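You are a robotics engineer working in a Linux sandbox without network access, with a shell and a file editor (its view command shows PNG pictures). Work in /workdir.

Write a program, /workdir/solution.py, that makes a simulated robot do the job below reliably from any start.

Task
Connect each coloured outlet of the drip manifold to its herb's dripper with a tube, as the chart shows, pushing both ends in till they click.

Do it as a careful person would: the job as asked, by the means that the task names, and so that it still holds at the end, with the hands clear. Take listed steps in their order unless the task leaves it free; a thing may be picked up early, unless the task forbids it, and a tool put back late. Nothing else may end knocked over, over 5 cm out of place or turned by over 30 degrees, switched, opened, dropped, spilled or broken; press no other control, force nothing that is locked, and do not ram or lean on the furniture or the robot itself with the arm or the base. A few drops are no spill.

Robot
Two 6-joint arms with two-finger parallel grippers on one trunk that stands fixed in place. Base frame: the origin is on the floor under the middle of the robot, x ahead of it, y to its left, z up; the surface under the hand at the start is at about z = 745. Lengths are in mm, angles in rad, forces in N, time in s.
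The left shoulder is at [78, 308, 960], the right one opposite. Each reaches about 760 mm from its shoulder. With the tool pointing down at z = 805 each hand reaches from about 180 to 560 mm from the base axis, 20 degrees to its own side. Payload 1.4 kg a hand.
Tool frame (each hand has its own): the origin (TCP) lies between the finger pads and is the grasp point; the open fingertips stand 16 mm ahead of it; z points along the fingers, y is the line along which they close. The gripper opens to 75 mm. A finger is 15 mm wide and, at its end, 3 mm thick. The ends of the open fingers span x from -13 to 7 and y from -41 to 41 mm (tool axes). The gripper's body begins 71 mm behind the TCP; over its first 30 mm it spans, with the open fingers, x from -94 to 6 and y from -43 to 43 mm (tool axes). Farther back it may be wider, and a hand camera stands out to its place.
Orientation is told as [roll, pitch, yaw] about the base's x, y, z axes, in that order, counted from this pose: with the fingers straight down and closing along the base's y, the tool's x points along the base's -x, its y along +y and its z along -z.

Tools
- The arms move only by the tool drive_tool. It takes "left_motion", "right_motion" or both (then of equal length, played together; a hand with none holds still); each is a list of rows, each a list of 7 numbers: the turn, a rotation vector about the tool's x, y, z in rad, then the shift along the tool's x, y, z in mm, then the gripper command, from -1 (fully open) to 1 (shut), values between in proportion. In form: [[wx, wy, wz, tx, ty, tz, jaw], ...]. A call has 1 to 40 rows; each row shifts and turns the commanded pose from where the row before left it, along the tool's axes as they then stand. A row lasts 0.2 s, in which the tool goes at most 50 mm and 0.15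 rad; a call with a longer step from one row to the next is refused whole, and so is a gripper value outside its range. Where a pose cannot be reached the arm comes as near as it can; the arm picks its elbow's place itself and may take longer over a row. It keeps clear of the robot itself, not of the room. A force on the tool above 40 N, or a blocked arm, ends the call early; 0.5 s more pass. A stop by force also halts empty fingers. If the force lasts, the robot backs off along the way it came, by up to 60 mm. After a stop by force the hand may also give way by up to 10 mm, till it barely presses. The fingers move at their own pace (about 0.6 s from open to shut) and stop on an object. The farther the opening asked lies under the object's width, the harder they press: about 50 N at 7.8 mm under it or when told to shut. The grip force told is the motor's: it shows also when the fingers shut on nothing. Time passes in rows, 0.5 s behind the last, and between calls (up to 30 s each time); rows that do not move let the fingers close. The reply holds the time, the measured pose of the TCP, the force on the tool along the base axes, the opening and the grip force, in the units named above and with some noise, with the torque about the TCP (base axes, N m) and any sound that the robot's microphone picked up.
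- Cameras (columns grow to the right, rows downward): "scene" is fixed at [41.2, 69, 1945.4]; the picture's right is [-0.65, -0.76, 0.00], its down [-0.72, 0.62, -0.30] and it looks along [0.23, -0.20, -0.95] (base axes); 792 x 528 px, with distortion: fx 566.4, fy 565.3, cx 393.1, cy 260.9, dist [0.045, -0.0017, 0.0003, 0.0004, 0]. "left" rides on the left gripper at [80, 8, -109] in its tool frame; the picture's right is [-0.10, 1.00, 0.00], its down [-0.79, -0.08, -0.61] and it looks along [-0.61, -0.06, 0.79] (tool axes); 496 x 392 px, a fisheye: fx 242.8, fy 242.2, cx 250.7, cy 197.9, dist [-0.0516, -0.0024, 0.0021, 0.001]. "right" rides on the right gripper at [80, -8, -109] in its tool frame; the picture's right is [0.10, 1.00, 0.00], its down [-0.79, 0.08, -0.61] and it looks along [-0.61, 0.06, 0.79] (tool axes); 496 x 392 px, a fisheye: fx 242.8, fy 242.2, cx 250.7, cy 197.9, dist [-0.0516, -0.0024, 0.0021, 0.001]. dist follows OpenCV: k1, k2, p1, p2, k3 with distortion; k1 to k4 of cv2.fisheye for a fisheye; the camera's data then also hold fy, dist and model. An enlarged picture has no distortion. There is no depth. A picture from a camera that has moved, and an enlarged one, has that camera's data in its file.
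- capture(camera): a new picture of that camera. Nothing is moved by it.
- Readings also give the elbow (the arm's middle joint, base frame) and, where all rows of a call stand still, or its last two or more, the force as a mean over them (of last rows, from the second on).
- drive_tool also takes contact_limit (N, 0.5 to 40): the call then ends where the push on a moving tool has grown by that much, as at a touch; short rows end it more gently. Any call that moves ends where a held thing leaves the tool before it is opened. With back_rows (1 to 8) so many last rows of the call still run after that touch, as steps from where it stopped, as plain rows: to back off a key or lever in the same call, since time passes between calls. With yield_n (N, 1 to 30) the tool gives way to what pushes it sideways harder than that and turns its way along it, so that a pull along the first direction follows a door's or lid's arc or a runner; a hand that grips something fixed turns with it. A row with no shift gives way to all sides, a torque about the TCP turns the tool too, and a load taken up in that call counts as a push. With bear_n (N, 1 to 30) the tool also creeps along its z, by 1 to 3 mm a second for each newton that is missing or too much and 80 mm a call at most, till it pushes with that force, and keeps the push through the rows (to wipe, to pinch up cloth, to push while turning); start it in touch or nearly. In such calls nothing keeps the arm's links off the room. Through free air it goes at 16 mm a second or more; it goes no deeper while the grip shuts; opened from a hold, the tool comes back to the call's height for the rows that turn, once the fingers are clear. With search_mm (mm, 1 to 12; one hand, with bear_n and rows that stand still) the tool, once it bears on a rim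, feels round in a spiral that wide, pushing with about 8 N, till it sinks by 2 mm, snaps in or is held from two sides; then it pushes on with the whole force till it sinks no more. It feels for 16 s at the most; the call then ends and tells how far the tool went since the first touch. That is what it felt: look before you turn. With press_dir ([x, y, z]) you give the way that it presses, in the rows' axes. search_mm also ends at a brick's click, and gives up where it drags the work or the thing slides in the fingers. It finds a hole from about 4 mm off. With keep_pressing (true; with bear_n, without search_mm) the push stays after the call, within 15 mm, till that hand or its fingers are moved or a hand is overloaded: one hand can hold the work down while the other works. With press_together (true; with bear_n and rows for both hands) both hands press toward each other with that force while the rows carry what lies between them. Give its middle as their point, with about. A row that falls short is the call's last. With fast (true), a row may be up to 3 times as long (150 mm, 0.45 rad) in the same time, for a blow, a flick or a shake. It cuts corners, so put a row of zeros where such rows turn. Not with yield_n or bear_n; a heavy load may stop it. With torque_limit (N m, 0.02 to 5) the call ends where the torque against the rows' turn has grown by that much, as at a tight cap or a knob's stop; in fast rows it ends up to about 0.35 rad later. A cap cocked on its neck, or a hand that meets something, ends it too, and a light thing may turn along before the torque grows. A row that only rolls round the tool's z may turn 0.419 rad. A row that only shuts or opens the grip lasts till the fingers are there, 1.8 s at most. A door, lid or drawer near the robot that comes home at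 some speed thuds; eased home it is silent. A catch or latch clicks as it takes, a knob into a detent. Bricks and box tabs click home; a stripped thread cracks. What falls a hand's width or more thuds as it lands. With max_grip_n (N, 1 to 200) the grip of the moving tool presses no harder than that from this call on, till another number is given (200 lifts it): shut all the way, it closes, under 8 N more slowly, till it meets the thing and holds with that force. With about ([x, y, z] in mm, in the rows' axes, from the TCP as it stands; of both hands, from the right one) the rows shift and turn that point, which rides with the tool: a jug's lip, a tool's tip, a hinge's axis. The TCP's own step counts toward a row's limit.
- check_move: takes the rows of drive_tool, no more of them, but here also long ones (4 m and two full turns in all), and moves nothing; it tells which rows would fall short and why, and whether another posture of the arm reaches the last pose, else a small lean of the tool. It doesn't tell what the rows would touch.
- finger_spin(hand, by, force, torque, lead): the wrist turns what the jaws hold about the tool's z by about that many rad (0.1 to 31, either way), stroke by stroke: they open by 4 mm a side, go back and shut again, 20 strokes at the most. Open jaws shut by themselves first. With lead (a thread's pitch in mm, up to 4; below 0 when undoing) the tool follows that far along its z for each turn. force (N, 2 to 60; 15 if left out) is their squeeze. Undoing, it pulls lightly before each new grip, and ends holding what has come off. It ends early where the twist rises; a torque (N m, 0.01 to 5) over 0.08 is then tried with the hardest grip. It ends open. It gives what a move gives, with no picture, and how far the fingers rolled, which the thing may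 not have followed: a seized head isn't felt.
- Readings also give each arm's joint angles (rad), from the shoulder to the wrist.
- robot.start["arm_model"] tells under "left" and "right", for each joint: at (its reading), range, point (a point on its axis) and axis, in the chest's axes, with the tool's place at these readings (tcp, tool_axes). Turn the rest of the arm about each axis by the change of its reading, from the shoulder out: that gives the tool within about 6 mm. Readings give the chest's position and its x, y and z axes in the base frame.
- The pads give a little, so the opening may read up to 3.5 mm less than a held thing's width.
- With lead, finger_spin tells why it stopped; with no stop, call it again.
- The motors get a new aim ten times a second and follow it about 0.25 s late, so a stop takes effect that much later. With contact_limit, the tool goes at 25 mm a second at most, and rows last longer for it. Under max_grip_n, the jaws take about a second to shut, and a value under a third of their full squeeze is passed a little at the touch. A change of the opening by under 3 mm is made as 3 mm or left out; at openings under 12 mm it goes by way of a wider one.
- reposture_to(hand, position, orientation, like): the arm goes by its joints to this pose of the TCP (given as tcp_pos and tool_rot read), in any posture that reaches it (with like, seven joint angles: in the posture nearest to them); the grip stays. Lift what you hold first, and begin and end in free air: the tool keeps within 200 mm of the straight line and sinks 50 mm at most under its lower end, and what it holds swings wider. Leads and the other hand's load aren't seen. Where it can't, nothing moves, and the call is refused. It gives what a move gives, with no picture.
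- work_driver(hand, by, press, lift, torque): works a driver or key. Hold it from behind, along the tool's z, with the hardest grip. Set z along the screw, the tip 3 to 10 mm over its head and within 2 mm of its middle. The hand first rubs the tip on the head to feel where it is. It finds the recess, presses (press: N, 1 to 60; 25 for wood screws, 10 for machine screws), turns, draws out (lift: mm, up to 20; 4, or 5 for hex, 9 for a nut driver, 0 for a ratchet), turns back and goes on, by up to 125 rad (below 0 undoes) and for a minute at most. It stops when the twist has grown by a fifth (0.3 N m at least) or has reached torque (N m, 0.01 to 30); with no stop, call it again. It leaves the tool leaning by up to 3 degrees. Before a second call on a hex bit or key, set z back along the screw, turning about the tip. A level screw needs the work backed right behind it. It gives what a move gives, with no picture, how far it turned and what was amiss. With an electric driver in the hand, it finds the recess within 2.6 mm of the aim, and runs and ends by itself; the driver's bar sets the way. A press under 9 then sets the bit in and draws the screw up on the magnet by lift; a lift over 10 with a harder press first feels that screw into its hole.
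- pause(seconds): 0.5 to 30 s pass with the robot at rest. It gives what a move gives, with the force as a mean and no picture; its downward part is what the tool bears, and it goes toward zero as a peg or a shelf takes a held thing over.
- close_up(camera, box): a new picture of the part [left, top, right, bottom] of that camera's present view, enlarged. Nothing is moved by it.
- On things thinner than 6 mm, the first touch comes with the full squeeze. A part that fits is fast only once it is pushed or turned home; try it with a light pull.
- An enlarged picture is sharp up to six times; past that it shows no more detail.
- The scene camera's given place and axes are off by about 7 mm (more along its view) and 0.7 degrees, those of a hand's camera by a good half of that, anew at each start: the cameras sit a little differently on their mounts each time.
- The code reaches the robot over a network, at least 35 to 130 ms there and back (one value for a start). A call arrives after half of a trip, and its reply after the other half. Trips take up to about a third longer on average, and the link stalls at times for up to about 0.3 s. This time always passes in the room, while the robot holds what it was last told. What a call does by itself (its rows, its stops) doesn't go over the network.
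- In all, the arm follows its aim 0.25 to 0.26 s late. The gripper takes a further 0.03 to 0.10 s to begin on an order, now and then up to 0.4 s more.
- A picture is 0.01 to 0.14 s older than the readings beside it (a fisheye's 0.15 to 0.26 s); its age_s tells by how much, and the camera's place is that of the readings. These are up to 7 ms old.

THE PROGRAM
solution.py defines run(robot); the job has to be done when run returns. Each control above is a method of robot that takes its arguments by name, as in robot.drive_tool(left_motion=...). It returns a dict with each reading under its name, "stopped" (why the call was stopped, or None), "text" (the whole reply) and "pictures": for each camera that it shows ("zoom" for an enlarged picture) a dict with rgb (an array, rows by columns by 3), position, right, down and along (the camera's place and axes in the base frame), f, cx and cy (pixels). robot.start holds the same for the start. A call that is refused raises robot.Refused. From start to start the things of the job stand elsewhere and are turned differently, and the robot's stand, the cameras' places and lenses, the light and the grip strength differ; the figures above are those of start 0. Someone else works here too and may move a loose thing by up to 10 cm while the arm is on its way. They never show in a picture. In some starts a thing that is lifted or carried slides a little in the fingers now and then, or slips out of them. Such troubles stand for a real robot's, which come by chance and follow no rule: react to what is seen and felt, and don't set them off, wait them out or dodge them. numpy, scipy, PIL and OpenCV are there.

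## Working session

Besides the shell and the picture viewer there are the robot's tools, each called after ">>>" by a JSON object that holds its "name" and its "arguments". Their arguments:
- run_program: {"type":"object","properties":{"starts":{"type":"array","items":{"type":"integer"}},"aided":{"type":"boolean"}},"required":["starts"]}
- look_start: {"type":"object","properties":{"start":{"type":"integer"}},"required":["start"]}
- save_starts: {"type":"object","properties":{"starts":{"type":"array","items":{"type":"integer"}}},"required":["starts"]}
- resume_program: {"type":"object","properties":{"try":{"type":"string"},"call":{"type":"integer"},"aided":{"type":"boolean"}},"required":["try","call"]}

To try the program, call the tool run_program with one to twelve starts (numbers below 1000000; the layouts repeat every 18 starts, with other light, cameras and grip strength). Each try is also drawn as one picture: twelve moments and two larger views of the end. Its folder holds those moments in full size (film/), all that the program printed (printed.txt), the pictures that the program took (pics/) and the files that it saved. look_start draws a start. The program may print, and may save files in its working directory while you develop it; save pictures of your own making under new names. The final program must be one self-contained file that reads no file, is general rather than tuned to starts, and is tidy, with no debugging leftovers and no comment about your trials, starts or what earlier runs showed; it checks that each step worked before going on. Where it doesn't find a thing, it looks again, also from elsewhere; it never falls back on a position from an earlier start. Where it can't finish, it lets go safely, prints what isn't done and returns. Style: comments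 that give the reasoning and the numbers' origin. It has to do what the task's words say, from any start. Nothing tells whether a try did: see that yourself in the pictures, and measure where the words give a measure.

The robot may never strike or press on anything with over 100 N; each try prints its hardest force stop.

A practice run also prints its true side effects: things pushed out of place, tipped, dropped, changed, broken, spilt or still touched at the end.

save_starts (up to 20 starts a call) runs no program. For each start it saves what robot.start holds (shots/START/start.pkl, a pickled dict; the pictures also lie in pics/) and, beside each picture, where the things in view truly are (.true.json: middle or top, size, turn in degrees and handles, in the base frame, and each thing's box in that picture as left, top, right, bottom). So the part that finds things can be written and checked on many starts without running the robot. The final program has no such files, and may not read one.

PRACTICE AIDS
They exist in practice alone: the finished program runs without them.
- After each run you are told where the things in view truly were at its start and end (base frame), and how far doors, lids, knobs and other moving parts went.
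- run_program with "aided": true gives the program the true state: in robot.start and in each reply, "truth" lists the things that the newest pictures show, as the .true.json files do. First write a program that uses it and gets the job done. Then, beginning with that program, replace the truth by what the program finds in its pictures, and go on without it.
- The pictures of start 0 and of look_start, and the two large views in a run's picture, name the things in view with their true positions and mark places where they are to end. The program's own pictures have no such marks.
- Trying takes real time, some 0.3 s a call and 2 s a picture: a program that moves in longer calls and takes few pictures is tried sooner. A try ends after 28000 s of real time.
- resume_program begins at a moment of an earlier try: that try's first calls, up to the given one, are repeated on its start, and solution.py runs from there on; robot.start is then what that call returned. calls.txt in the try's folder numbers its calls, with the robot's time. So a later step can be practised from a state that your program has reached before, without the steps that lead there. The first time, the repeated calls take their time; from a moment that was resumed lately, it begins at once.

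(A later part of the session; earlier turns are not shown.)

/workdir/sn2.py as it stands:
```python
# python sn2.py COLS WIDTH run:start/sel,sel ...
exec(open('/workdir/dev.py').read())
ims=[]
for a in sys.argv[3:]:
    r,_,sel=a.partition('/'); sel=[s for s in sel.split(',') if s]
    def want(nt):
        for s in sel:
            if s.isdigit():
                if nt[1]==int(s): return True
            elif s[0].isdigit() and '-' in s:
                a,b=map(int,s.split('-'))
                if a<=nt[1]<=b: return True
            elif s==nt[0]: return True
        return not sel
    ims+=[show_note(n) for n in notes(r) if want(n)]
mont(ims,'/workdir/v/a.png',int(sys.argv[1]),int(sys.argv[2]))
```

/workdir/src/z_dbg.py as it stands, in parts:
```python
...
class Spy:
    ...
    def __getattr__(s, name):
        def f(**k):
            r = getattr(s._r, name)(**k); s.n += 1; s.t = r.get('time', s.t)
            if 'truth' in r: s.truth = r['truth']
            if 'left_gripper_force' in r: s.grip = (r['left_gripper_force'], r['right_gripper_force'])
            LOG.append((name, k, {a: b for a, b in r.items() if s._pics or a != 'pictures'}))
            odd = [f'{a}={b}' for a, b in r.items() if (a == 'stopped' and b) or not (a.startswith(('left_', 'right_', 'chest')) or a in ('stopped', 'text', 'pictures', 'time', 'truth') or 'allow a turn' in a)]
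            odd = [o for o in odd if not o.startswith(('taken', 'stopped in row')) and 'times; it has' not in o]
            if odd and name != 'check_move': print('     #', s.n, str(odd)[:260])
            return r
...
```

>>> {"name": "run_program", "arguments": {"starts": [14,11,6,13,7,18], "aided": true}}

```text
start 14: the program ran to its end; ended at 611 s after 396 calls; force stops 0; side effects: none; picture: runs/032_start14/film.png
truly, at the start (base frame, mm): drip tube middle [396.0, 161.0, 749.0]; tube connector middle [236.0, 166.0, 752.0], turned -92.0 degrees; tube connector middle [556.0, 154.0, 752.0], turned -92.0 degrees; drip tube middle [451.0, -461.0, 749.0]; tube connector middle [290.0, -462.0, 752.0], turned -90.0 degrees; tube connector middle [611.0, -461.0, 752.0], turned -90.0 degrees; drip tube middle [407.0, 219.0, 749.0]; tube connector middle [247.0, 229.0, 752.0], turned -93.0 degrees; tube connector middle [567.0, 210.0, 752.0], turned -93.0 degrees; drip tube middle [338.0, -563.0, 749.0]; tube connector middle [184.0, -608.0, 752.0], turned -78.0 degrees; tube connector middle [488.0, -510.0, 752.0], turned -71.0 degrees; drip tube middle [339.0, 241.0, 749.0]; tube connector middle [179.0, 240.0, 752.0], turned -90.0 degrees; tube connector middle [499.0, 240.0, 752.0], turned -90.0 degrees; drip tube middle [379.0, -590.0, 751.0]
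truly, at the end (base frame, mm): drip tube middle [375.0, 213.0, 751.0]; tube connector middle [222.0, 169.0, 752.0], turned -81.0 degrees; tube connector middle [531.0, 244.0, 752.0], turned -79.0 degrees; drip tube middle [451.0, -461.0, 749.0]; tube connector middle [290.0, -461.0, 752.0], turned -90.0 degrees; tube connector middle [611.0, -460.0, 752.0], turned -90.0 degrees; drip tube middle [209.0, -268.0, 771.0]; tube connector middle [275.0, -157.0, 758.0], turned 167.0 degrees; tube connector middle [175.0, -421.0, 752.0], turned 165.0 degrees; drip tube middle [338.0, -563.0, 749.0]; tube connector middle [184.0, -608.0, 752.0], turned -78.0 degrees; tube connector middle [488.0, -510.0, 752.0], turned -71.0 degrees; drip tube middle [212.0, -276.0, 765.0]; tube connector middle [279.0, -172.0, 756.0], turned 78.0 degrees; tube connector middle [215.0, -428.0, 753.0], turned -171.0 degrees; drip tube middle [379.0, -590.0, 751.0]
TROUBLE the connector is not where it was seen 52
TROUBLE the arm fell short 69
  AGAIN a pose is out of reach 131
  AGAIN a pose is out of reach 151
  AGAIN stopped in row 6 (left hand): the held thing left the tool; the commanded pose is now the measured one 167
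TROUBLE stopped in row 6 (left hand): the held thing left the tool; the commanded pose is now the measured one 168
TROUBLE the connector is not where it was seen 205
  AGAIN the arm fell short 285
TROUBLE the arm fell short 288
  recover: the arm fell short
  recover: the arm fell short
TROUBLE a pose is out of reach 354
TROUBLE the arm fell short 395
END 0 cpu 85

start 11: the program ran to its end; ended at 1069 s after 671 calls; force stops 0; side effects: drip tube a is still touched; drip tube is still touched; picture: runs/032_start11/film.png
truly, at the start (base frame, mm): drip tube middle [416.0, 214.0, 749.0]; tube connector middle [256.0, 211.0, 752.0], turned -89.0 degrees; tube connector middle [576.0, 216.0, 752.0], turned -89.0 degrees; drip tube middle [403.0, -446.0, 749.0]; tube connector middle [258.0, -381.0, 752.0], turned -119.0 degrees; tube connector middle [557.0, -482.0, 752.0], turned -98.0 degrees; drip tube middle [340.0, 186.0, 749.0]; tube connector middle [180.0, 183.0, 752.0], turned -89.0 degrees; tube connector middle [500.0, 190.0, 752.0], turned -89.0 degrees; drip tube middle [378.0, -391.0, 751.0]; tube connector middle [220.0, -418.0, 752.0], turned 97.0 degrees; tube connector middle [532.0, -351.0, 753.0], turned 108.0 degrees; drip tube middle [391.0, 295.0, 749.0]; tube connector middle [231.0, 291.0, 752.0], turned -89.0 degrees; tube connector middle [551.0, 298.0, 752.0], turned -89.0 degrees; drip tube middle [370.0, -506.0, 749.0]
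truly, at the end (base frame, mm): drip tube middle [331.0, -243.0, 824.0]; tube connector middle [281.0, -237.0, 754.0], turned -149.0 degrees; tube connector middle [464.0, -292.0, 816.0], turned -101.0 degrees; drip tube middle [405.0, -436.0, 749.0]; tube connector middle [253.0, -385.0, 752.0], turned -104.0 degrees; tube connector middle [556.0, -487.0, 752.0], turned -106.0 degrees; drip tube middle [340.0, 184.0, 749.0]; tube connector middle [500.0, 186.0, 752.0], turned -92.0 degrees; drip tube middle [379.0, -396.0, 750.0]; tube connector middle [220.0, -392.0, 752.0], turned -98.0 degrees; tube connector middle [536.0, -370.0, 752.0], turned -76.0 degrees; drip tube middle [202.0, -249.0, 837.0]; tube connector middle [229.0, -156.0, 841.0], turned 88.0 degrees; tube connector middle [225.0, -374.0, 756.0], turned -162.0 degrees; drip tube middle [371.0, -507.0, 749.0]; tube connector middle [211.0, -494.0, 752.0], turned -93.0 degrees
  AGAIN the arm fell short 92
  AGAIN a pose is out of reach 113
  AGAIN stopped in row 6 (left hand): the arm was blocked; the commanded pose is now the measured one 147
TROUBLE stopped in row 6 (left hand): the arm was blocked; the commanded pose is now the measured one 148
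  AGAIN the spigot does not find the hole 225
  AGAIN the connector cannot be set upright here 275
  AGAIN the connector cannot be set upright here 328
TROUBLE the connector cannot be set upright here 329
  AGAIN stopped in row 1 (left hand): the held thing left the tool; the commanded pose is now the measured one 393
TROUBLE the connector is not in the hand 397
RELAY left (np.float64(8.388802612474892), 4, np.float64(-1.4835298641951802)) 487
TROUBLE a pose is out of reach 501
MOVE left 522
TROUBLE the connector cannot be reached 522
TROUBLE a pose is out of reach 566
RELAY left (np.float64(10.576258371520773), 4, np.float64(-1.4835298641951802)) 657
TROUBLE a pose is out of reach 670
END 0 cpu 90

start 6: the program ran to its end; ended at 602 s after 329 calls; force stops 1, the hardest at 40 N; side effects: none; picture: runs/032_start6/film.png
truly, at the start (base frame, mm): drip tube middle [478.0, 364.0, 749.0]; tube connector middle [318.0, 360.0, 752.0], turned -89.0 degrees; tube connector middle [638.0, 367.0, 752.0], turned -89.0 degrees; drip tube middle [556.0, -234.0, 749.0]; tube connector middle [396.0, -226.0, 752.0], turned -94.0 degrees; tube connector middle [716.0, -240.0, 752.0], turned -93.0 degrees; drip tube middle [465.0, 410.0, 749.0]; tube connector middle [305.0, 415.0, 752.0], turned -92.0 degrees; tube connector middle [625.0, 407.0, 752.0], turned -92.0 degrees; drip tube middle [562.0, -324.0, 749.0]; tube connector middle [402.0, -322.0, 752.0], turned -91.0 degrees; tube connector middle [723.0, -326.0, 752.0], turned -91.0 degrees; drip tube middle [525.0, 428.0, 749.0]; tube connector middle [365.0, 424.0, 752.0], turned -90.0 degrees; tube connector middle [685.0, 430.0, 752.0], turned -89.0 degrees; drip tube middle [518.0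, -387.0, 749.0]
truly, at the end (base frame, mm): drip tube middle [432.0, 5.0, 904.0]; tube connector middle [485.0, 50.0, 856.0], turned 159.0 degrees; tube connector middle [380.0, -5.0, 808.0], turned 100.0 degrees; drip tube middle [290.0, 153.0, 743.0]; tube connector middle [403.0, 140.0, 763.0], turned 91.0 degrees; tube connector middle [206.0, 156.0, 621.0], turned 73.0 degrees; drip tube middle [465.0, 410.0, 749.0]; tube connector middle [305.0, 415.0, 752.0], turned -92.0 degrees; tube connector middle [625.0, 407.0, 752.0], turned -92.0 degrees; drip tube middle [562.0, -324.0, 749.0]; tube connector middle [402.0, -322.0, 752.0], turned -90.0 degrees; tube connector middle [723.0, -326.0, 752.0], turned -91.0 degrees; drip tube middle [525.0, 428.0, 749.0]; tube connector middle [365.0, 424.0, 752.0], turned -90.0 degrees; tube connector middle [685.0, 430.0, 752.0], turned -89.0 degrees; drip tube middle [518.0, -387.0, 749.0]
  AGAIN the connector has slid in the fingers 155
TROUBLE the connector has slid in the fingers 159
  AGAIN stopped in row 3 (right hand): the held thing left the tool; the commanded pose is now the measured one 203
TROUBLE the connector is not in the hand 207
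MOVE left 231
TROUBLE the connector cannot be reached 231
MOVE left 257
TROUBLE the connector cannot be reached 257
TROUBLE stopped in row 7 (right hand): the force on the tool passed its limit at 40 N (the readings are from after the stop); the commanded pose is now the measured one 273
TROUBLE the connector is not where it was seen 303
MOVE left 328
TROUBLE the connector cannot be reached 328
END 2 cpu 63

start 13: the program ran to its end; ended at 1333 s after 986 calls; force stops 15, the hardest at 49 N; side effects: drip tube a is still touched; drip tube is still touched; picture: runs/032_start13/film.png
truly, at the start (base frame, mm): drip tube middle [430.0, 398.0, 749.0]; tube connector middle [274.0, 366.0, 752.0], turned -82.0 degrees; drip tube middle [504.0, -215.0, 749.0]; tube connector middle [344.0, -223.0, 752.0], turned -87.0 degrees; tube connector middle [664.0, -208.0, 752.0], turned -87.0 degrees; drip tube middle [470.0, 422.0, 751.0]; tube connector middle [318.0, 471.0, 752.0], turned -99.0 degrees; tube connector middle [610.0, 348.0, 752.0], turned -127.0 degrees; drip tube middle [482.0, -265.0, 749.0]; tube connector middle [322.0, -269.0, 752.0], turned -88.0 degrees; tube connector middle [642.0, -261.0, 752.0], turned -88.0 degrees; drip tube middle [543.0, 489.0, 749.0]; tube connector middle [384.0, 508.0, 752.0], turned -97.0 degrees; tube connector middle [702.0, 468.0, 752.0], turned -97.0 degrees; drip tube middle [452.0, -345.0, 749.0]; tube connector middle [292.0, -342.0, 752.0], turned -91.0 degrees
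truly, at the end (base frame, mm): drip tube middle [381.0, 81.0, 877.0]; tube connector middle [330.0, 43.0, 808.0], turned 166.0 degrees; tube connector middle [435.0, 100.0, 855.0], turned -162.0 degrees; drip tube middle [464.0, -297.0, 897.0]; tube connector middle [456.0, -233.0, 907.0], turned -155.0 degrees; tube connector middle [469.0, -331.0, 764.0], turned 169.0 degrees; drip tube middle [368.0, 287.0, 899.0]; tube connector middle [435.0, 322.0, 855.0], turned -122.0 degrees; tube connector middle [330.0, 212.0, 807.0], turned -114.0 degrees; drip tube middle [389.0, -80.0, 911.0]; tube connector middle [331.0, -68.0, 809.0], turned -132.0 degrees; tube connector middle [435.0, -49.0, 857.0], turned -119.0 degrees; drip tube middle [381.0, 101.0, 899.0]; tube connector middle [435.0, 26.0, 856.0], turned 155.0 degrees; tube connector middle [330.0, 156.0, 807.0], turned 90.0 degrees; drip tube middle [360.0, 161.0, 859.0]
ght hand): the force on the tool passed its limit at 40 N (the readings are from after the stop); the commanded pose is now the measured one
  recover: stopped in row 5 (right hand): the force on the tool passed its limit at 41 N (the readings are from after the stop); the commanded pose is now the measured one
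  recover: stopped in row 4 (right hand): the force on the tool passed its limit at 41 N (the readings are from after the stop); the commanded pose is now the measured one
  recover: stopped in row 4 (right hand): the force on the tool passed its limit at 40 N (the readings are from after the stop); the commanded pose is now the measured one
TROUBLE stopped in row 4 (right hand): the force on the tool passed its limit at 46 N (the readings are from after the stop); the commanded pose is now the measured one 958
  recover: stopped in row 4 (right hand): the force on the tool passed its limit at 44 N (the readings are from after the stop); the commanded pose is now the measured one
  recover: stopped in row 4 (right hand): the force on the tool passed its limit at 40 N (the readings are from after the stop); the commanded pose is now the measured one
  recover: stopped in row 5 (right hand): the force on the tool passed its limit at 40 N (the readings are from after the stop); the commanded pose is now the measured one
  recover: stopped in row 4 (right hand): the force on the tool passed its limit at 46 N (the readings are from after the stop); the commanded pose is now the measured one
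TROUBLE stopped in row 5 (right hand): the force on the tool passed its limit at 48 N (the readings are from after the stop); the commanded pose is now the measured one 972
  recover: stopped in row 4 (right hand): the force on the tool passed its limit at 42 N (the readings are from after the stop); the commanded pose is now the measured one
  recover: stopped in row 4 (right hand): the force on the tool passed its limit at 49 N (the readings are from after the stop); the commanded pose is now the measured one
  recover: stopped in row 6 (right hand): the arm was blocked; the commanded pose is now the measured one
  recover: stopped in row 4 (right hand): the force on the tool passed its limit at 45 N (the readings are from after the stop); the commanded pose is now the measured one
TROUBLE stopped in row 5 (right hand): the force on the tool passed its limit at 48 N (the readings are from after the stop); the commanded pose is now the measured one 985
END 12 cpu 63

start 7: the program ran to its end; ended at 1136 s after 761 calls; force stops 2, the hardest at 43 N; side effects: drip tube b is still touched; picture: runs/032_start7/film.png
truly, at the start (base frame, mm): drip tube middle [458.0, 89.0, 749.0]; tube connector middle [302.0, 54.0, 752.0], turned -77.0 degrees; tube connector middle [615.0, 124.0, 752.0], turned -77.0 degrees; drip tube middle [479.0, -575.0, 749.0]; tube connector middle [322.0, -543.0, 752.0], turned -102.0 degrees; tube connector middle [635.0, -608.0, 752.0], turned -102.0 degrees; drip tube middle [375.0, 132.0, 749.0]; tube connector middle [217.0, 118.0, 752.0], turned -91.0 degrees; tube connector middle [530.0, 170.0, 752.0], turned -73.0 degrees; drip tube middle [375.0, -606.0, 749.0]; tube connector middle [215.0,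 -599.0, 752.0], turned -92.0 degrees; tube connector middle [535.0, -613.0, 752.0], turned -93.0 degrees; drip tube middle [456.0, 175.0, 749.0]; tube connector middle [301.0, 137.0, 752.0], turned -77.0 degrees; tube connector middle [612.0, 211.0, 752.0], turned -76.0 degrees; drip tube middle [438.0, -673.0, 749.0]
truly, at the end (base frame, mm): drip tube middle [460.0, 81.0, 749.0]; tube connector middle [312.0, 21.0, 752.0], turned -63.0 degrees; tube connector middle [614.0, 125.0, 752.0], turned -77.0 degrees; drip tube middle [329.0, -411.0, 854.0]; tube connector middle [252.0, -508.0, 757.0], turned -88.0 degrees; tube connector middle [391.0, -328.0, 879.0], turned 46.0 degrees; drip tube middle [313.0, -195.0, 895.0]; tube connector middle [386.0, -176.0, 855.0], turned 31.0 degrees; tube connector middle [280.0, -250.0, 807.0], turned 66.0 degrees; drip tube middle [366.0, -280.0, 875.0]; tube connector middle [280.0, -306.0, 807.0], turned -175.0 degrees; tube connector middle [385.0, -250.0, 855.0], turned 7.0 degrees; drip tube middle [456.0, 175.0, 749.0]; tube connector middle [301.0, 137.0, 752.0], turned -77.0 degrees; tube connector middle [612.0, 211.0, 752.0], turned -76.0 degrees; drip tube middle [438.0, -673.0, 749.0]
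  AGAIN the connector does not click 217
TROUBLE the hand does not get down to the connector 266
TROUBLE the hand does not get down to the connector 294
  AGAIN the connector has slid in the fingers 383
TROUBLE the connector has slid in the fingers 387
  AGAIN stopped in row 2 (right hand): the held thing left the tool; the commanded pose is now the measured one 447
TROUBLE the connector is not in the hand 451
TROUBLE the connector is not where it was seen 486
TROUBLE the hand does not get down to the connector 536
RELAY right (np.float64(6.694756279870935), 11, np.float64(-2.356194490192345)) 636
  AGAIN stopped in row 4 (right hand): the force on the tool passed its limit at 43 N (the readings are from after the stop); the commanded pose is now the measured one 668
  AGAIN stopped in row 4 (right hand): the force on the tool passed its limit at 41 N (the readings are from after the stop); the commanded pose is now the measured one 706
  AGAIN the spigot does not find the hole 759
TROUBLE the spigot does not find the hole 760
END 4 cpu 85

start 18: the program ran to its end; ended at 1289 s after 937 calls; force stops 0; side effects: drip tube b is still touched; picture: runs/032_start18/film.png
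truly, at the start (base frame, mm): drip tube middle [465.0, 140.0, 749.0]; tube connector middle [311.0, 96.0, 752.0], turned -74.0 degrees; tube connector middle [619.0, 182.0, 752.0], turned -75.0 degrees; drip tube middle [449.0, -487.0, 749.0]; tube connector middle [289.0, -492.0, 752.0], turned -88.0 degrees; tube connector middle [609.0, -481.0, 752.0], turned -88.0 degrees; drip tube middle [371.0, 148.0, 749.0]; tube connector middle [212.0, 133.0, 752.0], turned -85.0 degrees; tube connector middle [528.0, 179.0, 752.0], turned -77.0 degrees; drip tube middle [449.0, -537.0, 749.0]; tube connector middle [290.0, -554.0, 752.0], turned -84.0 degrees; tube connector middle [609.0, -520.0, 752.0], turned -84.0 degrees; drip tube middle [478.0, 215.0, 749.0]; tube connector middle [318.0, 202.0, 752.0], turned -85.0 degrees; tube connector middle [637.0, 227.0, 752.0], turned -85.0 degrees; drip tube middle [446.0, -629.0, 749.0]
truly, at the end (base frame, mm): drip tube middle [342.0, -229.0, 908.0]; tube connector middle [385.0, -274.0, 856.0], turned 175.0 degrees; tube connector middle [303.0, -143.0, 842.0], turned 35.0 degrees; drip tube middle [300.0, -130.0, 878.0]; tube connector middle [385.0, -126.0, 856.0], turned 34.0 degrees; tube connector middle [280.0, -200.0, 808.0], turned -165.0 degrees; drip tube middle [380.0, -384.0, 824.0]; tube connector middle [400.0, -261.0, 850.0], turned -131.0 degrees; tube connector middle [321.0, -405.0, 755.0], turned -178.0 degrees; drip tube middle [449.0, -537.0, 749.0]; tube connector middle [290.0, -554.0, 752.0], turned -83.0 degrees; tube connector middle [609.0, -520.0, 752.0], turned -83.0 degrees; drip tube middle [368.0, -239.0, 868.0]; tube connector middle [280.0, -256.0, 807.0], turned -170.0 degrees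; tube connector middle [385.0, -201.0, 855.0], turned 22.0 degrees; drip tube middle [446.0, -629.0, 749.0]
TROUBLE the hand does not get down to the connector 141
  AGAIN the spigot does not find the hole 395
  AGAIN the spigot does not find the hole 452
TROUBLE the connector has slid in the fingers 456
RELAY right (np.float64(7.321523402406141), 11, np.float64(-1.9198621771937625)) 500
TROUBLE the connector is not where it was seen 506
RELAY right (np.float64(8.669982937077176), 11, np.float64(-2.356194490192345)) 554
TROUBLE the connector is not in the hand 569
TROUBLE the connector is not where it was seen 607
  AGAIN stopped in row 3 (right hand): the held thing left the tool; the commanded pose is now the measured one 719
TROUBLE the connector is not in the hand 723
RELAY right (np.float64(10.227020643940357), 11, np.float64(-1.9198621771937625)) 782
  AGAIN the connector cannot be set upright here 911
  AGAIN the arm fell short 932
TROUBLE the connector has slid in the fingers 936
END 5 cpu 171
```

```bash
cd /workdir && cat > lg.sh <<'E'
# sh lg.sh run_start from to : compact log
cut -c1-${4:-170} runs/$1/dbg.txt | sed -n "$2,$3p" | grep -v "socket q 0.[6-9]\|socket q 1" | sed 's/\.0,/,/g; s/\.0\]/]/g; s/np.float64//g; s/  */ /g; s/left hand out of reach, approached as far as the arm can/OOR/; s/right hand out of reach, approached as far as the arm can/OOR/'
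E
sh lg.sh 032_start14 1 140 200
```

```text
rig [ 230. -172. 745.] 2.0923308709235493
loose [(-62, 391, 6, 0), (19, 450, 6, 5), (6, 382, 6, -4), (-5, 318, 6, -2)]
loose [(-61, 394, 6, 0), (20, 454, 6, 5), (8, 386, 6, -4), (-3, 321, 6, -2), (-56, -463, 6, 11), (51, -312, 6, -1), (-17, -403, 6, -17)]
TUBE (4, 10) left 4 -85 47 72.2
 grasp [ 0. 0. 68.] 34.0
 rest q 0.41 tilt 93 az 176 [-51.7 392.1 5.6] ([179, 240, 752], -90, 90)
 grasp [ 0. 0. 68.] 34.0
 rest q 0.28 tilt 90 az 177 [-50.7 390.9 6.3] ([179, 240, 752], -90, 90)
TROUBLE the connector is not where it was seen 52
loose [(-62, 392, 5, -2), (20, 451, 5, 3), (-5, 317, 5, -3), (7, 382, 5, -5), (-55, -462, 5, 11), (51, -312, 5, -2), (-16, -402, 5, -17)]
TUBE (4, 10) left 4 -85 67 111.6
 grasp [ 0. 14. 68.] 34.0
 # 69 ["OOR=row 20 (row 20: the arm would meet the robot's body; short by 5.0 mm and 0.017 rad)"]
TROUBLE the arm fell short 69
loose [(-62, 392, 5, -1), (7, 382, 5, -5), (20, 450, 5, 3), (-4, 318, 5, -4), (-56, -462, 5, 11), (51, -312, 5, -1), (-17, -402, 5, -16)]
loose [(-62, 392, 5, -1), (7, 383, 5, -5), (20, 451, 5, 3), (-4, 318, 5, -4), (-55, -462, 5, 11), (51, -311, 5, -1), (-16, -402, 5, -16), (22, 448, 5, -38), (280, 392, 5, 179), (335, 305, 5, 174), (35
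TUBE (4, 10) left 4 -90 101 166.3
 grasp [ 0. 0. 68.] 34.0
 rest q 0.81 tilt 89 az 175 [ 17.6 382.3 4.2] ([247, 229, 752], -93, 90)
 grasp [ 0. 0. 76.] 34.0
 rest q 0.62 tilt 87 az 175 [ 18.2 380.5 4. ] ([247, 229, 752], -93, 90)
 rest q 0.53 tilt 87 az 175 [ 18.9 380.4 2.3] ([247, 229, 752], -93, 90)
 miss -0.6 [-0.4 1.3 -0.8] [0.4 1. 3.8]
 held slant 80.5 lat -0.3 face [13.5 -0.7 14.1] over 15.3 q 0.59 tilt 91.5 w 12.9 ([250, 227, 784], -92, 90)
 lay az -90 yaw -100 slant 32
 lower out 220 height 340 far [ 119.8 -206.3 268.4]
 held slant 79.3 lat -0.5 face [13.5 -1. 15.1] over 15.6 q 0.76 tilt 38.3 w 12.9 ([229, -236, 827], 177, 39)
 pivot push 3.0 short 0.2 dz -3.4 give 5.5 [ 0.2 -4.4 -0.4] (6.2, 0.1)
 pivot push 3.0 short 0.8 dz -0.2 give 5.5 [ 0.9 -2.6 1.5] (7.1, 0.0)
 held slant 29.3 lat 0.8 face [ 9.8 -0. 24.1] over 19.4 q 0.20 tilt 9.1 w 13.9 ([236, -213, 817], 149, 30)
 held slant 10.5 lat -1.5 face [ 6.4 -1.9 26.7] over 19.8 q 0.63 tilt 23.3 w 13.9 ([232, -200, 819], 148, 25)
 AGAIN a pose is out of reach 131
 held slant 9.0 lat -1.7 face [ 7. -1.7 24.5] over 17.6 q 0.73 tilt 24.2 w 13.9 ([231, -199, 857], 148, 25)
 lay az -90 yaw -90 slant 20
 lower out 300 height 340 far [ 8.6 -266.5 268.3]
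 held slant 10.1 lat -1.1 face [ 8.1 -1.2 23.8] over 17.2 q 0.74 tilt 16.9 w 12.9 ([232, -222, 833], 159, 16)
 pivot push 3.0 short -16.3 dz 8.1 give 6.2 [ 0.3 -0.6 -0.4] (6.9, 0.1)
 held slant 14.4 lat -1.2 face [ 9.6 -1.1 23.3] over 17.5 q 0.69 tilt 9.1 w 12.5 ([230, -198, 835], 160, 9)
 AGAIN a pose is out of reach 151
 held slant 22.1 lat -1.5 face [ 7.2 -1.6 28.9] over 22.5 q 0.58 tilt 1.9 w 12.5 ([230, -199, 874], 160, 9)
 lay az -90 yaw -120 slant 20
 lower out 280 height 340 far [ 52.4 -258.4 268.4]
 held slant 14.9 lat -0.7 face [ 9.3 -1.4 23.6] over 17.7 q 0.62 tilt 11.5 w 12.5 ([226, -220, 836], 131, 11)
 # 167 ['stopped=stopped in row 6 (left hand): the held thing left the tool; the commanded pose is now the measured one']
 AGAIN stopped in row 6 (left hand): the held thing left the tool; the commanded pose is now the measured one 167
TROUBLE stopped in row 6 (left hand): the held thing left the tool; the commanded pose is now the measured one 168
loose [(21, 451, 5, 3), (-4, 318, 5, -3), (-55, -462, 5, 11), (-55, -281, 5, 76), (52, -311, 5, -1), (-14, -288, 5, 95), (-16, -402, 5, -17)]
loose [(21, 451, 5, 3), (-4, 318, 5, -3), (-55, -462, 5, 11), (-55, -281, 5, 76), (52, -311, 5, -1), (-14, -288, 5, 95), (-16, -402, 5, -17), (57, -18, 5, -165), (48, -6, 7, -170), (272, -357, 5, -163
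TUBE (4, 10) left 4 -90 201 307.2
 grasp [ 0. 14. 44.] 34.0
 rest q 0.10 tilt 36 az 5 [45.6 -7.1 15.8] ([279, -171, 756], 80, 62)
TROUBLE the connector is not where it was seen 205
loose [(21, 451, 5, 3), (-4, 318, 5, -4), (-55, -462, 5, 11), (-55, -281, 5, 76), (52, -311, 5, -1), (-13, -288, 5, 94), (-16, -402, 5, -17)]
loose [(21, 451, 5, 3), (-4, 318, 5, -4), (-55, -462, 5, 11), (-55, -281, 5, 76), (52, -311, 5, -1), (-14, -288, 5, 94), (-16, -402, 5, -17), (57, -18, 5, -165), (48, -5, 7, -169), (26, 444, 6, -35), 
TUBE (4, 10) left 4 -90 237 373.0
 grasp [15. 0. 60.] 34.0
 rest q 1.02 tilt 92 az -178 [ 33.5 451.6 4.6] ([236, 166, 752], -92, 90)
 grasp [ 0. 0. 76.] 34.0
 rest q 0.81 tilt 92 az -177 [ 31.9 451.8 3.7] ([236, 166, 752], -92, 90)
 rest q 0.71 tilt 93 az -178 [ 32.1 451.3 3. ] ([236, 166, 752], -92, 90)
 miss -2.2 [-2.2 0.7 -0.3] [-0.3 1.2 1.1]
 held slant 75.9 lat -0.1 face [10.4 -0.7 17.1] over 13.3 q 0.79 tilt 91.7 w 12.5 ([236, 166, 752], -92, 90)
 lay az -90 yaw -120 slant 20
 lower out 300 height 340 far [ 70. -244.2 268.5]
 held slant 75.3 lat 0.1 face [11.4 -0.8 15.9] over 14.0 q 0.73 tilt 39.9 w 12.5 ([279, -171, 756], 80, 62)
 pivot push 3.0 short 3.7 dz -1.5 give 5.6 [ 0. -5. -1.3] (6.2, 0.1)
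 pivot push 3.7 short 3.5 dz 0.4 give 5.6 [-0.9 -4.4 -0.3] (5.8, 0.1)
 pivot push 4.3 short 0.7 dz 0.6 give 5.6 [-1.1 -4.1 -0.7] (6, 0.1)
 held slant 14.0 lat 0.4 face [ 3.5 -0.6 22.8] over 15.4 q 0.83 tilt 20.8 w 12.5 ([279, -172, 756], 78, 61)
 pivot push 3.0 short -2.5 dz 1.4 give 6.2 [-0.8 4.2 -0.7] (7.7, 0.0)
 pivot push 2.6 short -0.4 dz 1.5 give 6.2 [-2.1 7.9 0.8] (6.7, 0.0)
 held slant 17.5 lat 0.0 face [ 4.5 -0.8 22.5] over 15.5 q 0.85 tilt 5.4 w 12.5 ([279, -172, 756], 78, 61)
 held slant 17.4 lat 0.0 face [ 5. -0.7 22.9] over 16.0 q 0.74 tilt 0.4 w 12.5 ([279, -172, 756], 78, 61)
 held slant 16.9 lat -0.0 face [ 4.8 -0.9 22.1] over 15.1 q 0.84 tilt 0.6 w 12.5 ([279, -172, 756], 78, 61)
 entry side -0.1 up 1.0 along -0.4 theta 45 ([279, -172, 756], 78, 61)
 press 15.0 [ 0.5 -0.9 13. ] ([279, -172, 756], 78, 61)
 # 285 ["OOR=row 4 (row 4: the arm would meet the robot's body; short by 8.0 mm and 0.017 rad)", 'heard=snap']
 AGAIN the arm fell short 285
 # 288 ["OOR=row 1 (row 1: the arm would meet the robot's body; short by 4.0 mm and 0.017 rad)"]
TROUBLE the arm fell short 288
 # 291 ["OOR=row 1 (row 1: the arm would meet the robot's body; short by 9.0 mm and 0.035 rad)"]
 recover: the arm fell short
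 # 293 ["OOR=row 1 (row 1: the arm would meet the robot's body; short by 10.0 mm and 0.035 rad)"]
 recover: the arm fell short
 lower out 340 height 340 far [238.6 371.5 268.5]
 # 296 ['heard=pop']
loose [(-29, 363, 5, 48), (-4, 318, 5, -3), (-54, -462, 5, 11), (-57, -280, 5, 77), (52, -311, 5, -1), (-13, -288, 5, 95), (-15, -402, 5, -17)]
loose [(-29, 363, 5, 48), (-4, 318, 5, -3), (-54, -462, 5, 11), (-57, -280, 5, 77), (52, -311, 5, -1), (-13, -288, 5, 95), (-15, -402, 5, -17), (57, -19, 5, -166), (53, -5, 6, -179), (40, -3, 51, 76),
TUBE (4, 10) left 4 -90 331 512.7
 grasp [ 0. -14. 76.] 34.0
 rest q 0.65 tilt 83 az 177 [ 7.8 316.2 4.7] ([236, 166, 752], -92, 90)
 grasp [ 0. -14. 76.] 34.0
 rest q 0.56 tilt 92 az 176 [ 6.6 316. 4.7] ([236, 166, 752], -92, 90)
 rest q 0.44 tilt 81 az 174 [ 8.7 315.3 4.1] ([236, 166, 752], -92, 90)
 miss -5.2 [-5.2 -2.2 -0.1] [-3.2 1.3 2.4]
 rest q 0.55 tilt 94 az 177 [ 8.7 315.9 3.9] ([236, 166, 752], -92, 90)
 miss -3.4 [-3.1 -1.4 -2.3] [-0.3 0.2 2.2]
 rest q 0.45 tilt 91 az 177 [ 7.3 315.8 3.8] ([236, 166, 752], -92, 90)
 miss -0.0 [-0.1 -0.2 0.3] [0.4 0.7 2.1]
 held slant 74.1 lat -0.5 face [14.5 -0.8 18.9] over 17.9 q 0.75 tilt 91.7 w 12.5 ([235, 163, 787], -77, 90)
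 lay az -90 yaw -80 slant 20
 lower out 300 height 340 far [ 144.6 -454.9 -1.5]
TROUBLE a pose is out of reach 354
 lower out 340 height 340 far [191. 376.1 268.5]
loose [(-30, 364, 5, 47), (-14, 321, 6, 8), (-54, -462, 5, 11), (-57, -280, 5, 77), (-13, -288, 5, 94), (52, -311, 5, -1), (-16, -402, 5, -17)]
loose [(-30, 364, 5, 47), (-14, 321, 6, 8), (-54, -462, 5, 11), (-57, -280, 5, 77), (-13, -288, 5, 94), (52, -311, 5, -1), (-16, -402, 5, -17), (53, -5, 6, -179), (58, -18, 5, -167), (46, 8, 38, -91),
TUBE (4, 10) left 4 -90 393 600.8
 grasp [ 0. 0. 68.] 34.0
 # 395 ["OOR=row 15 (row 15: the arm would meet the robot's body; short by 7.0 mm and 0.017 rad)"]
TROUBLE the arm fell short 395
END 0 cpu 85
```

```bash
cd /workdir && sh lg.sh 032_start11 3 135 170
```

```text
loose [(-61, 285, 6, 1), (-13, 501, 6, -6), (16, 314, 6, 1), (-6, 394, 7, -11), (-29, -382, 6, -8), (-21, -319, 6, 7), (18, -276, 6, -29)]
TUBE (4, 10) left 4 -85 47 75.2
 grasp [ 0. -14. 84.] 34.0
 rest q 0.81 tilt 92 az -178 [ 26.6 313.4 4.6] ([256, 211, 752], -89, 90)
 grasp [ 0. -14. 84.] 34.0
 rest q 0.71 tilt 92 az -179 [ 26.5 313.2 4.2] ([256, 211, 752], -89, 90)
 rest q 0.71 tilt 92 az -179 [ 26.6 312.9 4.6] ([256, 211, 752], -89, 90)
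 miss -0.5 [-0.5 0.4 -1. ] [ 1. -0.1 2.2]
 held slant 83.7 lat 0.0 face [15. 0.4 12.6] over 16.4 q 0.64 tilt 91.7 w 12.8 ([258, 208, 786], -74, 90)
 lay az -85 yaw -95 slant 20
 lower out 300 height 340 far [ 142.4 -290.7 268.8]
 held slant 83.2 lat 0.1 face [14.1 -0.4 11.4] over 15.4 q 0.87 tilt 39.3 w 12.8 ([227, -184, 825], -179, 40)
 pivot push 3.0 short 1.7 dz -1.6 give 5.1 [ 0.3 -3.5 -0.2] (5.4, 0.1)
 pivot push 3.3 short 4.2 dz 0.8 give 5.0 [-1. -4.3 -0.3] (4.9, 0.1)
 pivot push 4.2 short 0.7 dz 0.2 give 5.1 [-0.4 -2.3 -0.8] (4.8, 0.0)
 held slant 22.8 lat 0.1 face [ 4.9 0. 23.9] over 16.9 q 0.79 tilt 20.2 w 12.8 ([231, -166, 821], -177, 19)
 held slant 23.0 lat 0.3 face [ 4.9 -0. 23.3] over 16.4 q 0.82 tilt 0.2 w 12.8 ([231, -154, 828], -176, 1)
 held slant 21.9 lat 0.1 face [ 4.9 0.1 23. ] over 16.2 q 0.76 tilt 0.6 w 12.8 ([229, -152, 817], -176, 1)
 entry side -1.5 up 0.8 along -2.6 theta 51 ([229, -152, 817], -176, 1)
 held slant 23.5 lat 0.1 face [ 5. -0.1 23.4] over 16.5 q 0.77 tilt 0.6 w 12.8 ([230, -164, 817], -177, 1)
 entry side 2.3 up 8.1 along 4.7 theta 49 ([230, -164, 817], -177, 1)
 held slant 22.6 lat 0.0 face [ 5. -0.3 23.2] over 16.3 q 0.76 tilt 0.6 w 12.8 ([230, -153, 817], -177, 1)
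 entry side -0.7 up 1.0 along -2.6 theta 51 ([230, -153, 817], -177, 1)
 press 15.0 [-0.4 1.4 13.1] ([229, -153, 817], -177, 1)
 press 22.0 [-0.6 -0.8 21. ] ([229, -153, 817], -177, 1)
 press 29.0 [-0.4 -0.6 26.8] ([229, -153, 817], -177, 1)
 # 92 ["OOR=row 3 (row 3: the arm would meet the robot's body; short by 8.0 mm and 0.017 rad)"]
 AGAIN the arm fell short 92
 held slant 23.2 lat 0.2 face [ 4.8 0. 22.9] over 16.0 q 0.78 tilt 2.7 w 12.8 ([230, -153, 817], -177, 2)
 lay az -85 yaw -75 slant 8
 lower out 300 height 340 far [ 4.2 -275.2 268.8]
 held slant 22.8 lat -0.4 face [ 5.1 -0.6 23.6] over 16.8 q 0.77 tilt 6.5 w 12.8 ([232, -173, 832], -157, 7)
 pivot push 3.0 short 2.5 dz -2.4 give 6.6 [ 1.3 -5.4 -1. ] (5.8, 0.1)
 pivot push 3.4 short 4.5 dz -1.7 give 6.6 [ 1.1 -4.5 -0.6] (5.8, 0.1)
 pivot push 4.1 short 0.5 dz -0.5 give 6.6 [ 0.9 -2. -0.2] (4.8, 0.1)
 held slant 2.4 lat -0.2 face [-1.3 0.2 23.3] over 15.3 q 1.00 tilt 13.3 w 12.8 ([233, -167, 824], -156, 12)
 AGAIN a pose is out of reach 113
 held slant 0.9 lat -0.3 face [ 0.6 -0.5 21.7] over 13.8 q 0.96 tilt 14.7 w 12.8 ([233, -167, 862], -156, 12)
 lay az -85 yaw -115 slant 32
 lower out 200 height 340 far [ 105.9 -302.7 268.8]
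 held slant 0.5 lat -0.4 face [ 0.3 -0.3 21.6] over 13.6 q 0.92 tilt 25.4 w 12.8 ([225, -167, 827], 163, 22)
 pivot push 3.0 short 0.9 dz 1.5 give 5.2 [2.1 1.9 0.7] (5.3, 0.0)
 pivot push 3.2 short -1.8 dz 3.0 give 5.2 [0.6 2.4 0.7] (4.8, 0.1)
 held slant 43.1 lat 0.5 face [ 5.4 -0.9 24.1] over 16.1 q 0.82 tilt 8.3 w 12.8 ([236, -145, 826], 164, 9)
 held slant 45.2 lat 0.5 face [ 6. -0.9 24.6] over 16.6 q 0.87 tilt 2.1 w 12.8 ([231, -152, 823], 163, 1)
 held slant 44.9 lat 0.6 face [ 5.5 -0.5 24.3] over 16.1 q 0.76 tilt 0.7 w 12.8 ([232, -148, 817], 164, 2)
 entry side -2.1 up 1.1 along -4.0 theta 72 ([232, -148, 817], 164, 2)
 held slant 44.9 lat 0.4 face [ 5.8 -0.7 24.3] over 16.3 q 0.88 tilt 0.6 w 12.8 ([234, -149, 817], 164, 1)
 entry side 0.3 up 1.2 along -2.5 theta 72 ([234, -149, 817], 164, 1)
 press 15.0 [-0.2 0.5 14.9] ([234, -149, 817], 164, 2)
 press 22.0 [-1.2 1.2 22.5] ([234, -149, 817], 164, 2)
 press 29.0 [-0.9 1. 28.7] ([234, -149, 817], 164, 3)
 # 147 ['stopped=stopped in row 6 (left hand): the arm was blocked; the commanded pose is now the measured one', 'stops so far=1']
 AGAIN stopped in row 6 (left hand): the arm was blocked; the commanded pose is now the measured one 147
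TROUBLE stopped in row 6 (left hand): the arm was blocked; the commanded pose is now the measured one 148
 # 150 ['stops so far=1']
 # 151 ['stops so far=1']
 lower out 340 height 340 far [218.9 369.3 268.8]
 # 152 ['stops so far=1']
 # 153 ['stops so far=1']
 # 154 ['stops so far=1']
 # 155 ['stops so far=1']
 # 156 ['stops so far=1']
 # 157 ['stops so far=1']
 # 158 ['stops so far=1']
 # 164 ['stops so far=1']
 # 165 ['stops so far=1']
loose [(-12, 501, 6, -6), (-62, 285, 6, 1), (27, 304, 6, 101), (-6, 394, 7, -14), (-29, -393, 6, -2), (16, -276, 6, -24), (-20, -301, 6, 0)]
TUBE (4, 10) left 4 -85 169 273.7
 grasp [ 0. 14. 76.] 34.0
 # 170 ['stops so far=1']
 # 171 ['stops so far=1']
 rest q 0.82 tilt 89 az -79 [ 25.9 316.7 3.2] ([255, 212, 752], 12, 90)
 grasp [ 0. 14. 84.] 34.0
 # 173 ['stops so far=1']
 rest q 0.77 tilt 90 az -79 [ 25.6 315. 5. ] ([255, 212, 752], 12, 90)
 # 175 ['stops so far=1']
 # 176 ['stops so far=1']
 rest q 0.64 tilt 90 az -79 [ 25.8 315.5 5.7] ([255, 212, 752], 12, 90)
 miss -0.5 [-0.8 -1.6 -1.5] [-0.9 1.7 4.9]
 # 178 ['stops so far=1']
 # 179 ['stops so far=1']
 held slant 84.9 lat 0.4 face [14. 1.1 10.1] over 15.1 q 0.74 tilt 91.1 w 13.1 ([245, 213, 785], -2, 90)
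 lay az -85 yaw -115 slant 32
 lower out 240 height 340 far [ 136.1 -241.1 268.7]
 # 181 ['stops so far=1']
 # 182 ['stops so far=1']
 # 183 ['stops so far=1']
 # 184 ['stops so far=1']
 # 185 ['heard=thud', 'stops so far=1']
 held slant 84.2 lat 0.3 face [12.2 -0.2 10.7] over 13.4 q 0.82 tilt 39.1 w 13.1 ([215, -184, 824], 90, 40)
 # 189 ['stops so far=1']
 # 190 ['stops so far=1']
 # 191 ['stops so far=1']
 # 192 ['stops so far=1']
 pivot push 3.0 short -1.6 dz -2.8 give 4.7 [-1. -2. -0.5] (4.7, 0.0)
 # 193 ['stops so far=1']
 pivot push 2.7 short 6.5 dz -1.4 give 4.6 [-0.7 -5.4 -0.5] (5.1, 0.1)
 # 194 ['stops so far=1']
 pivot push 4.1 short 3.5 dz -1.6 give 4.6 [-2. -4.3 -0.1] (4.9, 0.1)
 # 195 ['stops so far=1']
 pivot push 4.8 short 1.9 dz -1.5 give 4.6 [-1.2 -5.2 0.8] (4.6, 0.1)
 # 196 ['stops so far=1']
 # 197 ['stops so far=1']
 held slant 45.4 lat 0.6 face [ 4.4 -0.5 24.4] over 15.4 q 0.90 tilt 1.2 w 12.8 ([223, -168, 819], 94, 0)
 # 199 ['stops so far=1']
 held slant 45.6 lat 0.6 face [ 4.3 -0.4 24.9] over 15.7 q 0.84 tilt 0.5 w 12.8 ([231, -154, 823], 94, 1)
 # 201 ['stops so far=1']
 # 202 ['stops so far=1']
 # 203 ['stops so far=1']
 held slant 45.9 lat 0.4 face [ 4.2 -1. 24.7] over 15.3 q 0.85 tilt 1.3 w 12.8 ([233, -148, 817], 94, 1)
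 entry side -2.0 up 1.2 along -4.8 theta 73 ([233, -148, 817], 94, 1)
 # 205 ['stops so far=1']
 # 206 ['stops so far=1']
 # 207 ['stops so far=1']
 # 208 ['stops so far=1']
```

```bash
cd /workdir && sh lg.sh 032_start6 52 130 170
```

```text
 entry side 0.6 up 0.2 along -3.6 theta 47 ([377, -8, 817], 100, 2)
 held slant 21.1 lat 0.1 face [ 5.9 0. 19.2] over 12.9 q 0.83 tilt 0.7 w 12.9 ([380, -6, 813], 100, 2)
 entry side 0.0 up 0.2 along 1.8 theta 47 ([380, -6, 813], 100, 2)
 press 15.0 [-0.4 -0.4 15.4] ([380, -6, 811], 100, 1)
 # 123 ['heard=snap']
 press 22.0 [ 0.5 0.6 19.7] ([380, -6, 807], 100, 1)
 held slant 22.1 lat 0.1 face [ 6.1 0.3 19.5] over 13.3 q 0.76 tilt 1.2 w 12.9 ([380, -6, 807], 100, 1)
 plugged 4 n=125
TUBE (3, 9) right 3 105 128 209.1
 grasp [-15. 28. 84.] 34.0
 rest q 1.09 tilt 92 az 176 [ 15.7 -277.7 2.8] ([396, -226, 752], -94, 90)
 grasp [-15. 28. 84.] 34.0
 rest q 0.90 tilt 84 az 177 [ 15.3 -277.1 4.3] ([396, -226, 752], -94, 90)
 rest q 1.05 tilt 91 az 177 [ 15.9 -277. 5.9] ([396, -226, 752], -94, 90)
 miss 0.3 [ 0.3 -0.2 0.6] [-0.2 0.1 0.2]
 held slant 84.5 lat 0.2 face [20.7 0.9 16.5] over 22.4 q 0.71 tilt 91.8 w 12.2 ([395, -218, 787], -121, 91)
 lay az 105 yaw 95 slant 20
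 lower out 260 height 480 far [-27.6 134.6 268.9]
 held slant 84.7 lat 1.2 face [20.6 0.5 18.8] over 22.5 q 0.78 tilt 40.3 w 12.2 ([380, 85, 827], 1, 40)
 pivot push 3.0 short -3.5 dz -1.6 give 4.5 [2.4 4.2 0.9] (0.1, 4.5)
 pivot push 2.2 short 1.1 dz 1.5 give 4.4 [0. 2.5 0.1] (0.1, 4.7)
 held slant 32.8 lat 2.2 face [11.5 0.5 32.1] over 27.0 q 0.83 tilt 12.3 w 11.8 ([379, 62, 816], 4, 7)
 AGAIN the connector has slid in the fingers 155
 held slant 33.0 lat 2.3 face [11.2 1. 32.9] over 27.6 q 0.42 tilt 12.2 w 11.8 ([379, 62, 855], 4, 7)
TROUBLE the connector has slid in the fingers 159
 lower out 340 height 480 far [ 253.4 -348.6 268.9]
loose [(-63, 421, 6, -1), (-86, 368, 6, -2), (-19, 377, 9, -81), (13, -313, 6, -83), (-31, -464, 6, 8), (12, -374, 6, 0)]
TUBE (3, 9) right 3 105 177 293.9
 grasp [ 0. 0. 68.] 34.0
 rest q 1.05 tilt 81 az 97 [ 15. -322.8 4.6] ([395, -271, 754], -125, 81)
 grasp [ 0. 0. 68.] 34.0
 rest q 0.97 tilt 82 az 97 [ 15.2 -322.9 4. ] ([395, -271, 754], -125, 81)
 rest q 0.96 tilt 83 az 97 [ 14.6 -323.5 3.9] ([395, -271, 754], -125, 81)
 miss -0.8 [-0.8 -0.6 -0.2] [-0.3 -0.2 0.5]
 held slant 66.3 lat 0.5 face [12.3 1.6 16.7] over 15.6 q 0.66 tilt 80.8 w 12.9 ([398, -272, 789], -127, 81)
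 lay az 105 yaw 65 slant 20
 lower out 300 height 480 far [-138.1 194.5 268.9]
 held slant 64.4 lat 1.0 face [13.3 0.7 18.6] over 17.5 q 0.60 tilt 38.1 w 12.9 ([394, 75, 827], 52, 40)
 pivot push 3.0 short 5.2 dz -2.0 give 6.3 [ 2.5 4.6 -0.8] (0.2, 5.8)
 pivot push 3.8 short 9.8 dz -0.1 give 6.3 [ 2.6 4.4 -0.5] (0.1, 5.3)
 # 203 ['stopped=stopped in row 3 (right hand): the held thing left the tool; the commanded pose is now the measured one']
 AGAIN stopped in row 3 (right hand): the held thing left the tool; the commanded pose is now the measured one 203
 held slant 67.6 lat -1.2 face [ 4.6 -1.8 14.1] over 7.6 q 0.19 tilt 49.9 w 0.0 ([380, -6, 807], 100, 1)
TROUBLE the connector is not in the hand 207
loose [(-86, 368, 6, -3), (-64, 420, 6, -1), (-12, 375, 9, -151), (-31, -464, 6, 8), (12, -374, 6, 0)]
loose [(-86, 367, 6, -3), (-64, 420, 6, -1), (-12, 375, 9, -151), (-31, -464, 6, 8), (12, -374, 6, 0), (27, 86, 8, 143)]
MOVE left 231
TROUBLE the connector cannot be reached 231
loose [(-86, 368, 6, -3), (-63, 421, 6, -1), (-12, 375, 9, -152), (-31, -464, 6, 8), (12, -373, 6, 0)]
loose [(-86, 368, 6, -3), (-63, 421, 6, -1), (-12, 375, 9, -152), (-31, -464, 6, 8), (12, -374, 6, 0), (27, 89, 8, 147)]
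MOVE left 257
TROUBLE the connector cannot be reached 257
loose [(-63, 420, 6, -1), (-86, 367, 6, -3), (-19, 376, 9, -81), (-31, -464, 6, 8), (12, -374, 6, 0)]
 # 273 ['stopped=stopped in row 7 (right hand): the force on the tool passed its limit at 40 N (the readings are from after the stop); the commanded pose is now the m
TROUBLE stopped in row 7 (right hand): the force on the tool passed its limit at 40 N (the readings are from after the stop); the commanded pose is now the measured one 2
 # 275 ['stops so far=1, the hardest at 40 N']
 # 276 ['stops so far=1, the hardest at 40 N']
 # 277 ['stops so far=1, the hardest at 40 N']
 # 278 ['stops so far=1, the hardest at 40 N']
 # 282 ['stops so far=1, the hardest at 40 N']
 # 283 ['stops so far=1, the hardest at 40 N']
loose [(-86, 368, 6, -3), (-64, 421, 6, -1), (-19, 377, 9, -82), (-30, -463, 6, 8), (12, -373, 6, -1)]
 # 287 ['stops so far=1, the hardest at 40 N']
 # 290 ['stops so far=1, the hardest at 40 N']
 # 291 ['stops so far=1, the hardest at 40 N']
 # 295 ['stops so far=1, the hardest at 40 N']
 # 297 ['stops so far=1, the hardest at 40 N']
 # 298 ['stops so far=1, the hardest at 40 N']
loose [(-86, 368, 6, -3), (-64, 421, 6, -1), (-19, 377, 9, -82), (-31, -463, 6, 8), (12, -373, 6, -1), (27, 92, 6, 103), (19, 90, 38, 156)]
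TUBE (3, 9) right 3 105 299 533.6
 grasp [ 15. -14. 60.] 34.0
 # 300 ['stops so far=1, the hardest at 40 N']
 rest q 0.78 tilt 29 az -34 [21.8 91.1 17.6] ([403, 140, 763], 91, 26)
 grasp [ 15. -14. 60.] 34.0
```

```bash
cd /workdir && sed -i 's/| sed /| grep -v "^ *# [0-9]* \\[.stops so far" | sed /; s/s\/np.float64\/\/g;/s\/np.float64\/\/g; s\/; the commanded pose is.*\/\/;/' lg.sh && sed -i "s/('taken', 'stopped in row')/('taken', 'stopped in row', 'stops so far')/" src/z_dbg.py && for r in 7 18 11 13; do echo "== $r"; grep -n -B9 "stopped=.*left the tool" runs/032_start$r/dbg.txt | grep -v "socket q\|stops so far=[0-9]*'\]" | cut -c1-150; done; python sn2.py 4 400 32:6/194-203 32:7/436-448 32:18/708-720
```

```text
== 7
246-  held slant 90.5 lat 1.4 face [15.3  0.3 16.9] over 16.2 q 0.67 tilt 45.7 w 12.3 ([384.0, -357.0, 872.0], 168.0, 46)
248-  pivot push 3.0 short -1.7 dz -0.6 give 3.7 [-0.2 -2.5 -0.1] (0.1, 6.0)
249-  pivot push 2.5 short 8.2 dz 3.6 give 3.6 [-1.5 -6.4  1.4] (0.0, 6.1)
250-  pivot push 4.8 short 6.4 dz 3.1 give 3.7 [ 0.  -8.1  2.3] (0.0, 6.3)
251-  pivot push 6.5 short 5.2 dz 2.5 give 3.7 [ 0.8 -7.6  2. ] (0.1, 5.1)
252-  held slant 62.0 lat 1.0 face [ 9.1  0.1 17.3] over 13.3 q 0.52 tilt 16.1 w 12.0 ([384.0, -345.0, 869.0], 163.0, 20)
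254-  pivot push 3.0 short -6.2 dz -1.1 give 4.5 [-0.8 -1.5 -0.2] (0.1, 5.1)
255:     # 447 ['stopped=stopped in row 2 (right hand): the held thing left the tool; the commanded pose is now the measured one']
== 18
349-  held slant 78.5 lat -0.1 face [16.1  1.2  9.9] over 17.1 q 0.74 tilt 45.2 w 12.7 ([304.0, -162.0, 825.0], 47.0, 45)
351-  pivot push 3.0 short 2.7 dz -0.7 give 4.1 [ 2.6 -1.5 -1.4] (0.0, 5.2)
352-  pivot push 3.7 short 10.9 dz 2.1 give 3.9 [ 6.3 -5.2 -1.2] (0.2, 5.6)
353-  pivot push 6.5 short 7.6 dz 0.1 give 3.9 [ 6.7 -5.9 -0.9] (0.1, 5.4)
354-  pivot push 8.5 short 5.4 dz -0.8 give 3.9 [ 8.6 -6.9 -1.6] (0.0, 5.4)
355-  held slant 39.5 lat -0.2 face [ 7.5  1.3 22.4] over 16.5 q 0.81 tilt 5.0 w 12.7 ([296.0, -163.0, 823.0], 48.0, 5)
357-  pivot push 3.0 short 0.5 dz 0.4 give 4.7 [ 3.  -1.  -0.3] (0.1, 4.3)
358:     # 719 ['stopped=stopped in row 3 (right hand): the held thing left the tool; the commanded pose is now the measured one']
== 11
352-  pivot push 3.0 short 4.4 dz 0.6 give 5.1 [-0.7 -4.2 -1.6] (5.3, 0.0)
354-  pivot push 3.9 short 6.9 dz 3.6 give 5.1 [ 0.1 -5.   0.1] (4.2, 0.0)
356-  pivot push 5.2 short 3.7 dz 2.8 give 5.1 [ 0.  -4.9 -0.6] (5.4, 0.1)
358-  pivot push 6.0 short -8.2 dz -4.8 give 5.4 [-0.4 -1.6  1.5] (0.1, 0.1)
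== 13
```

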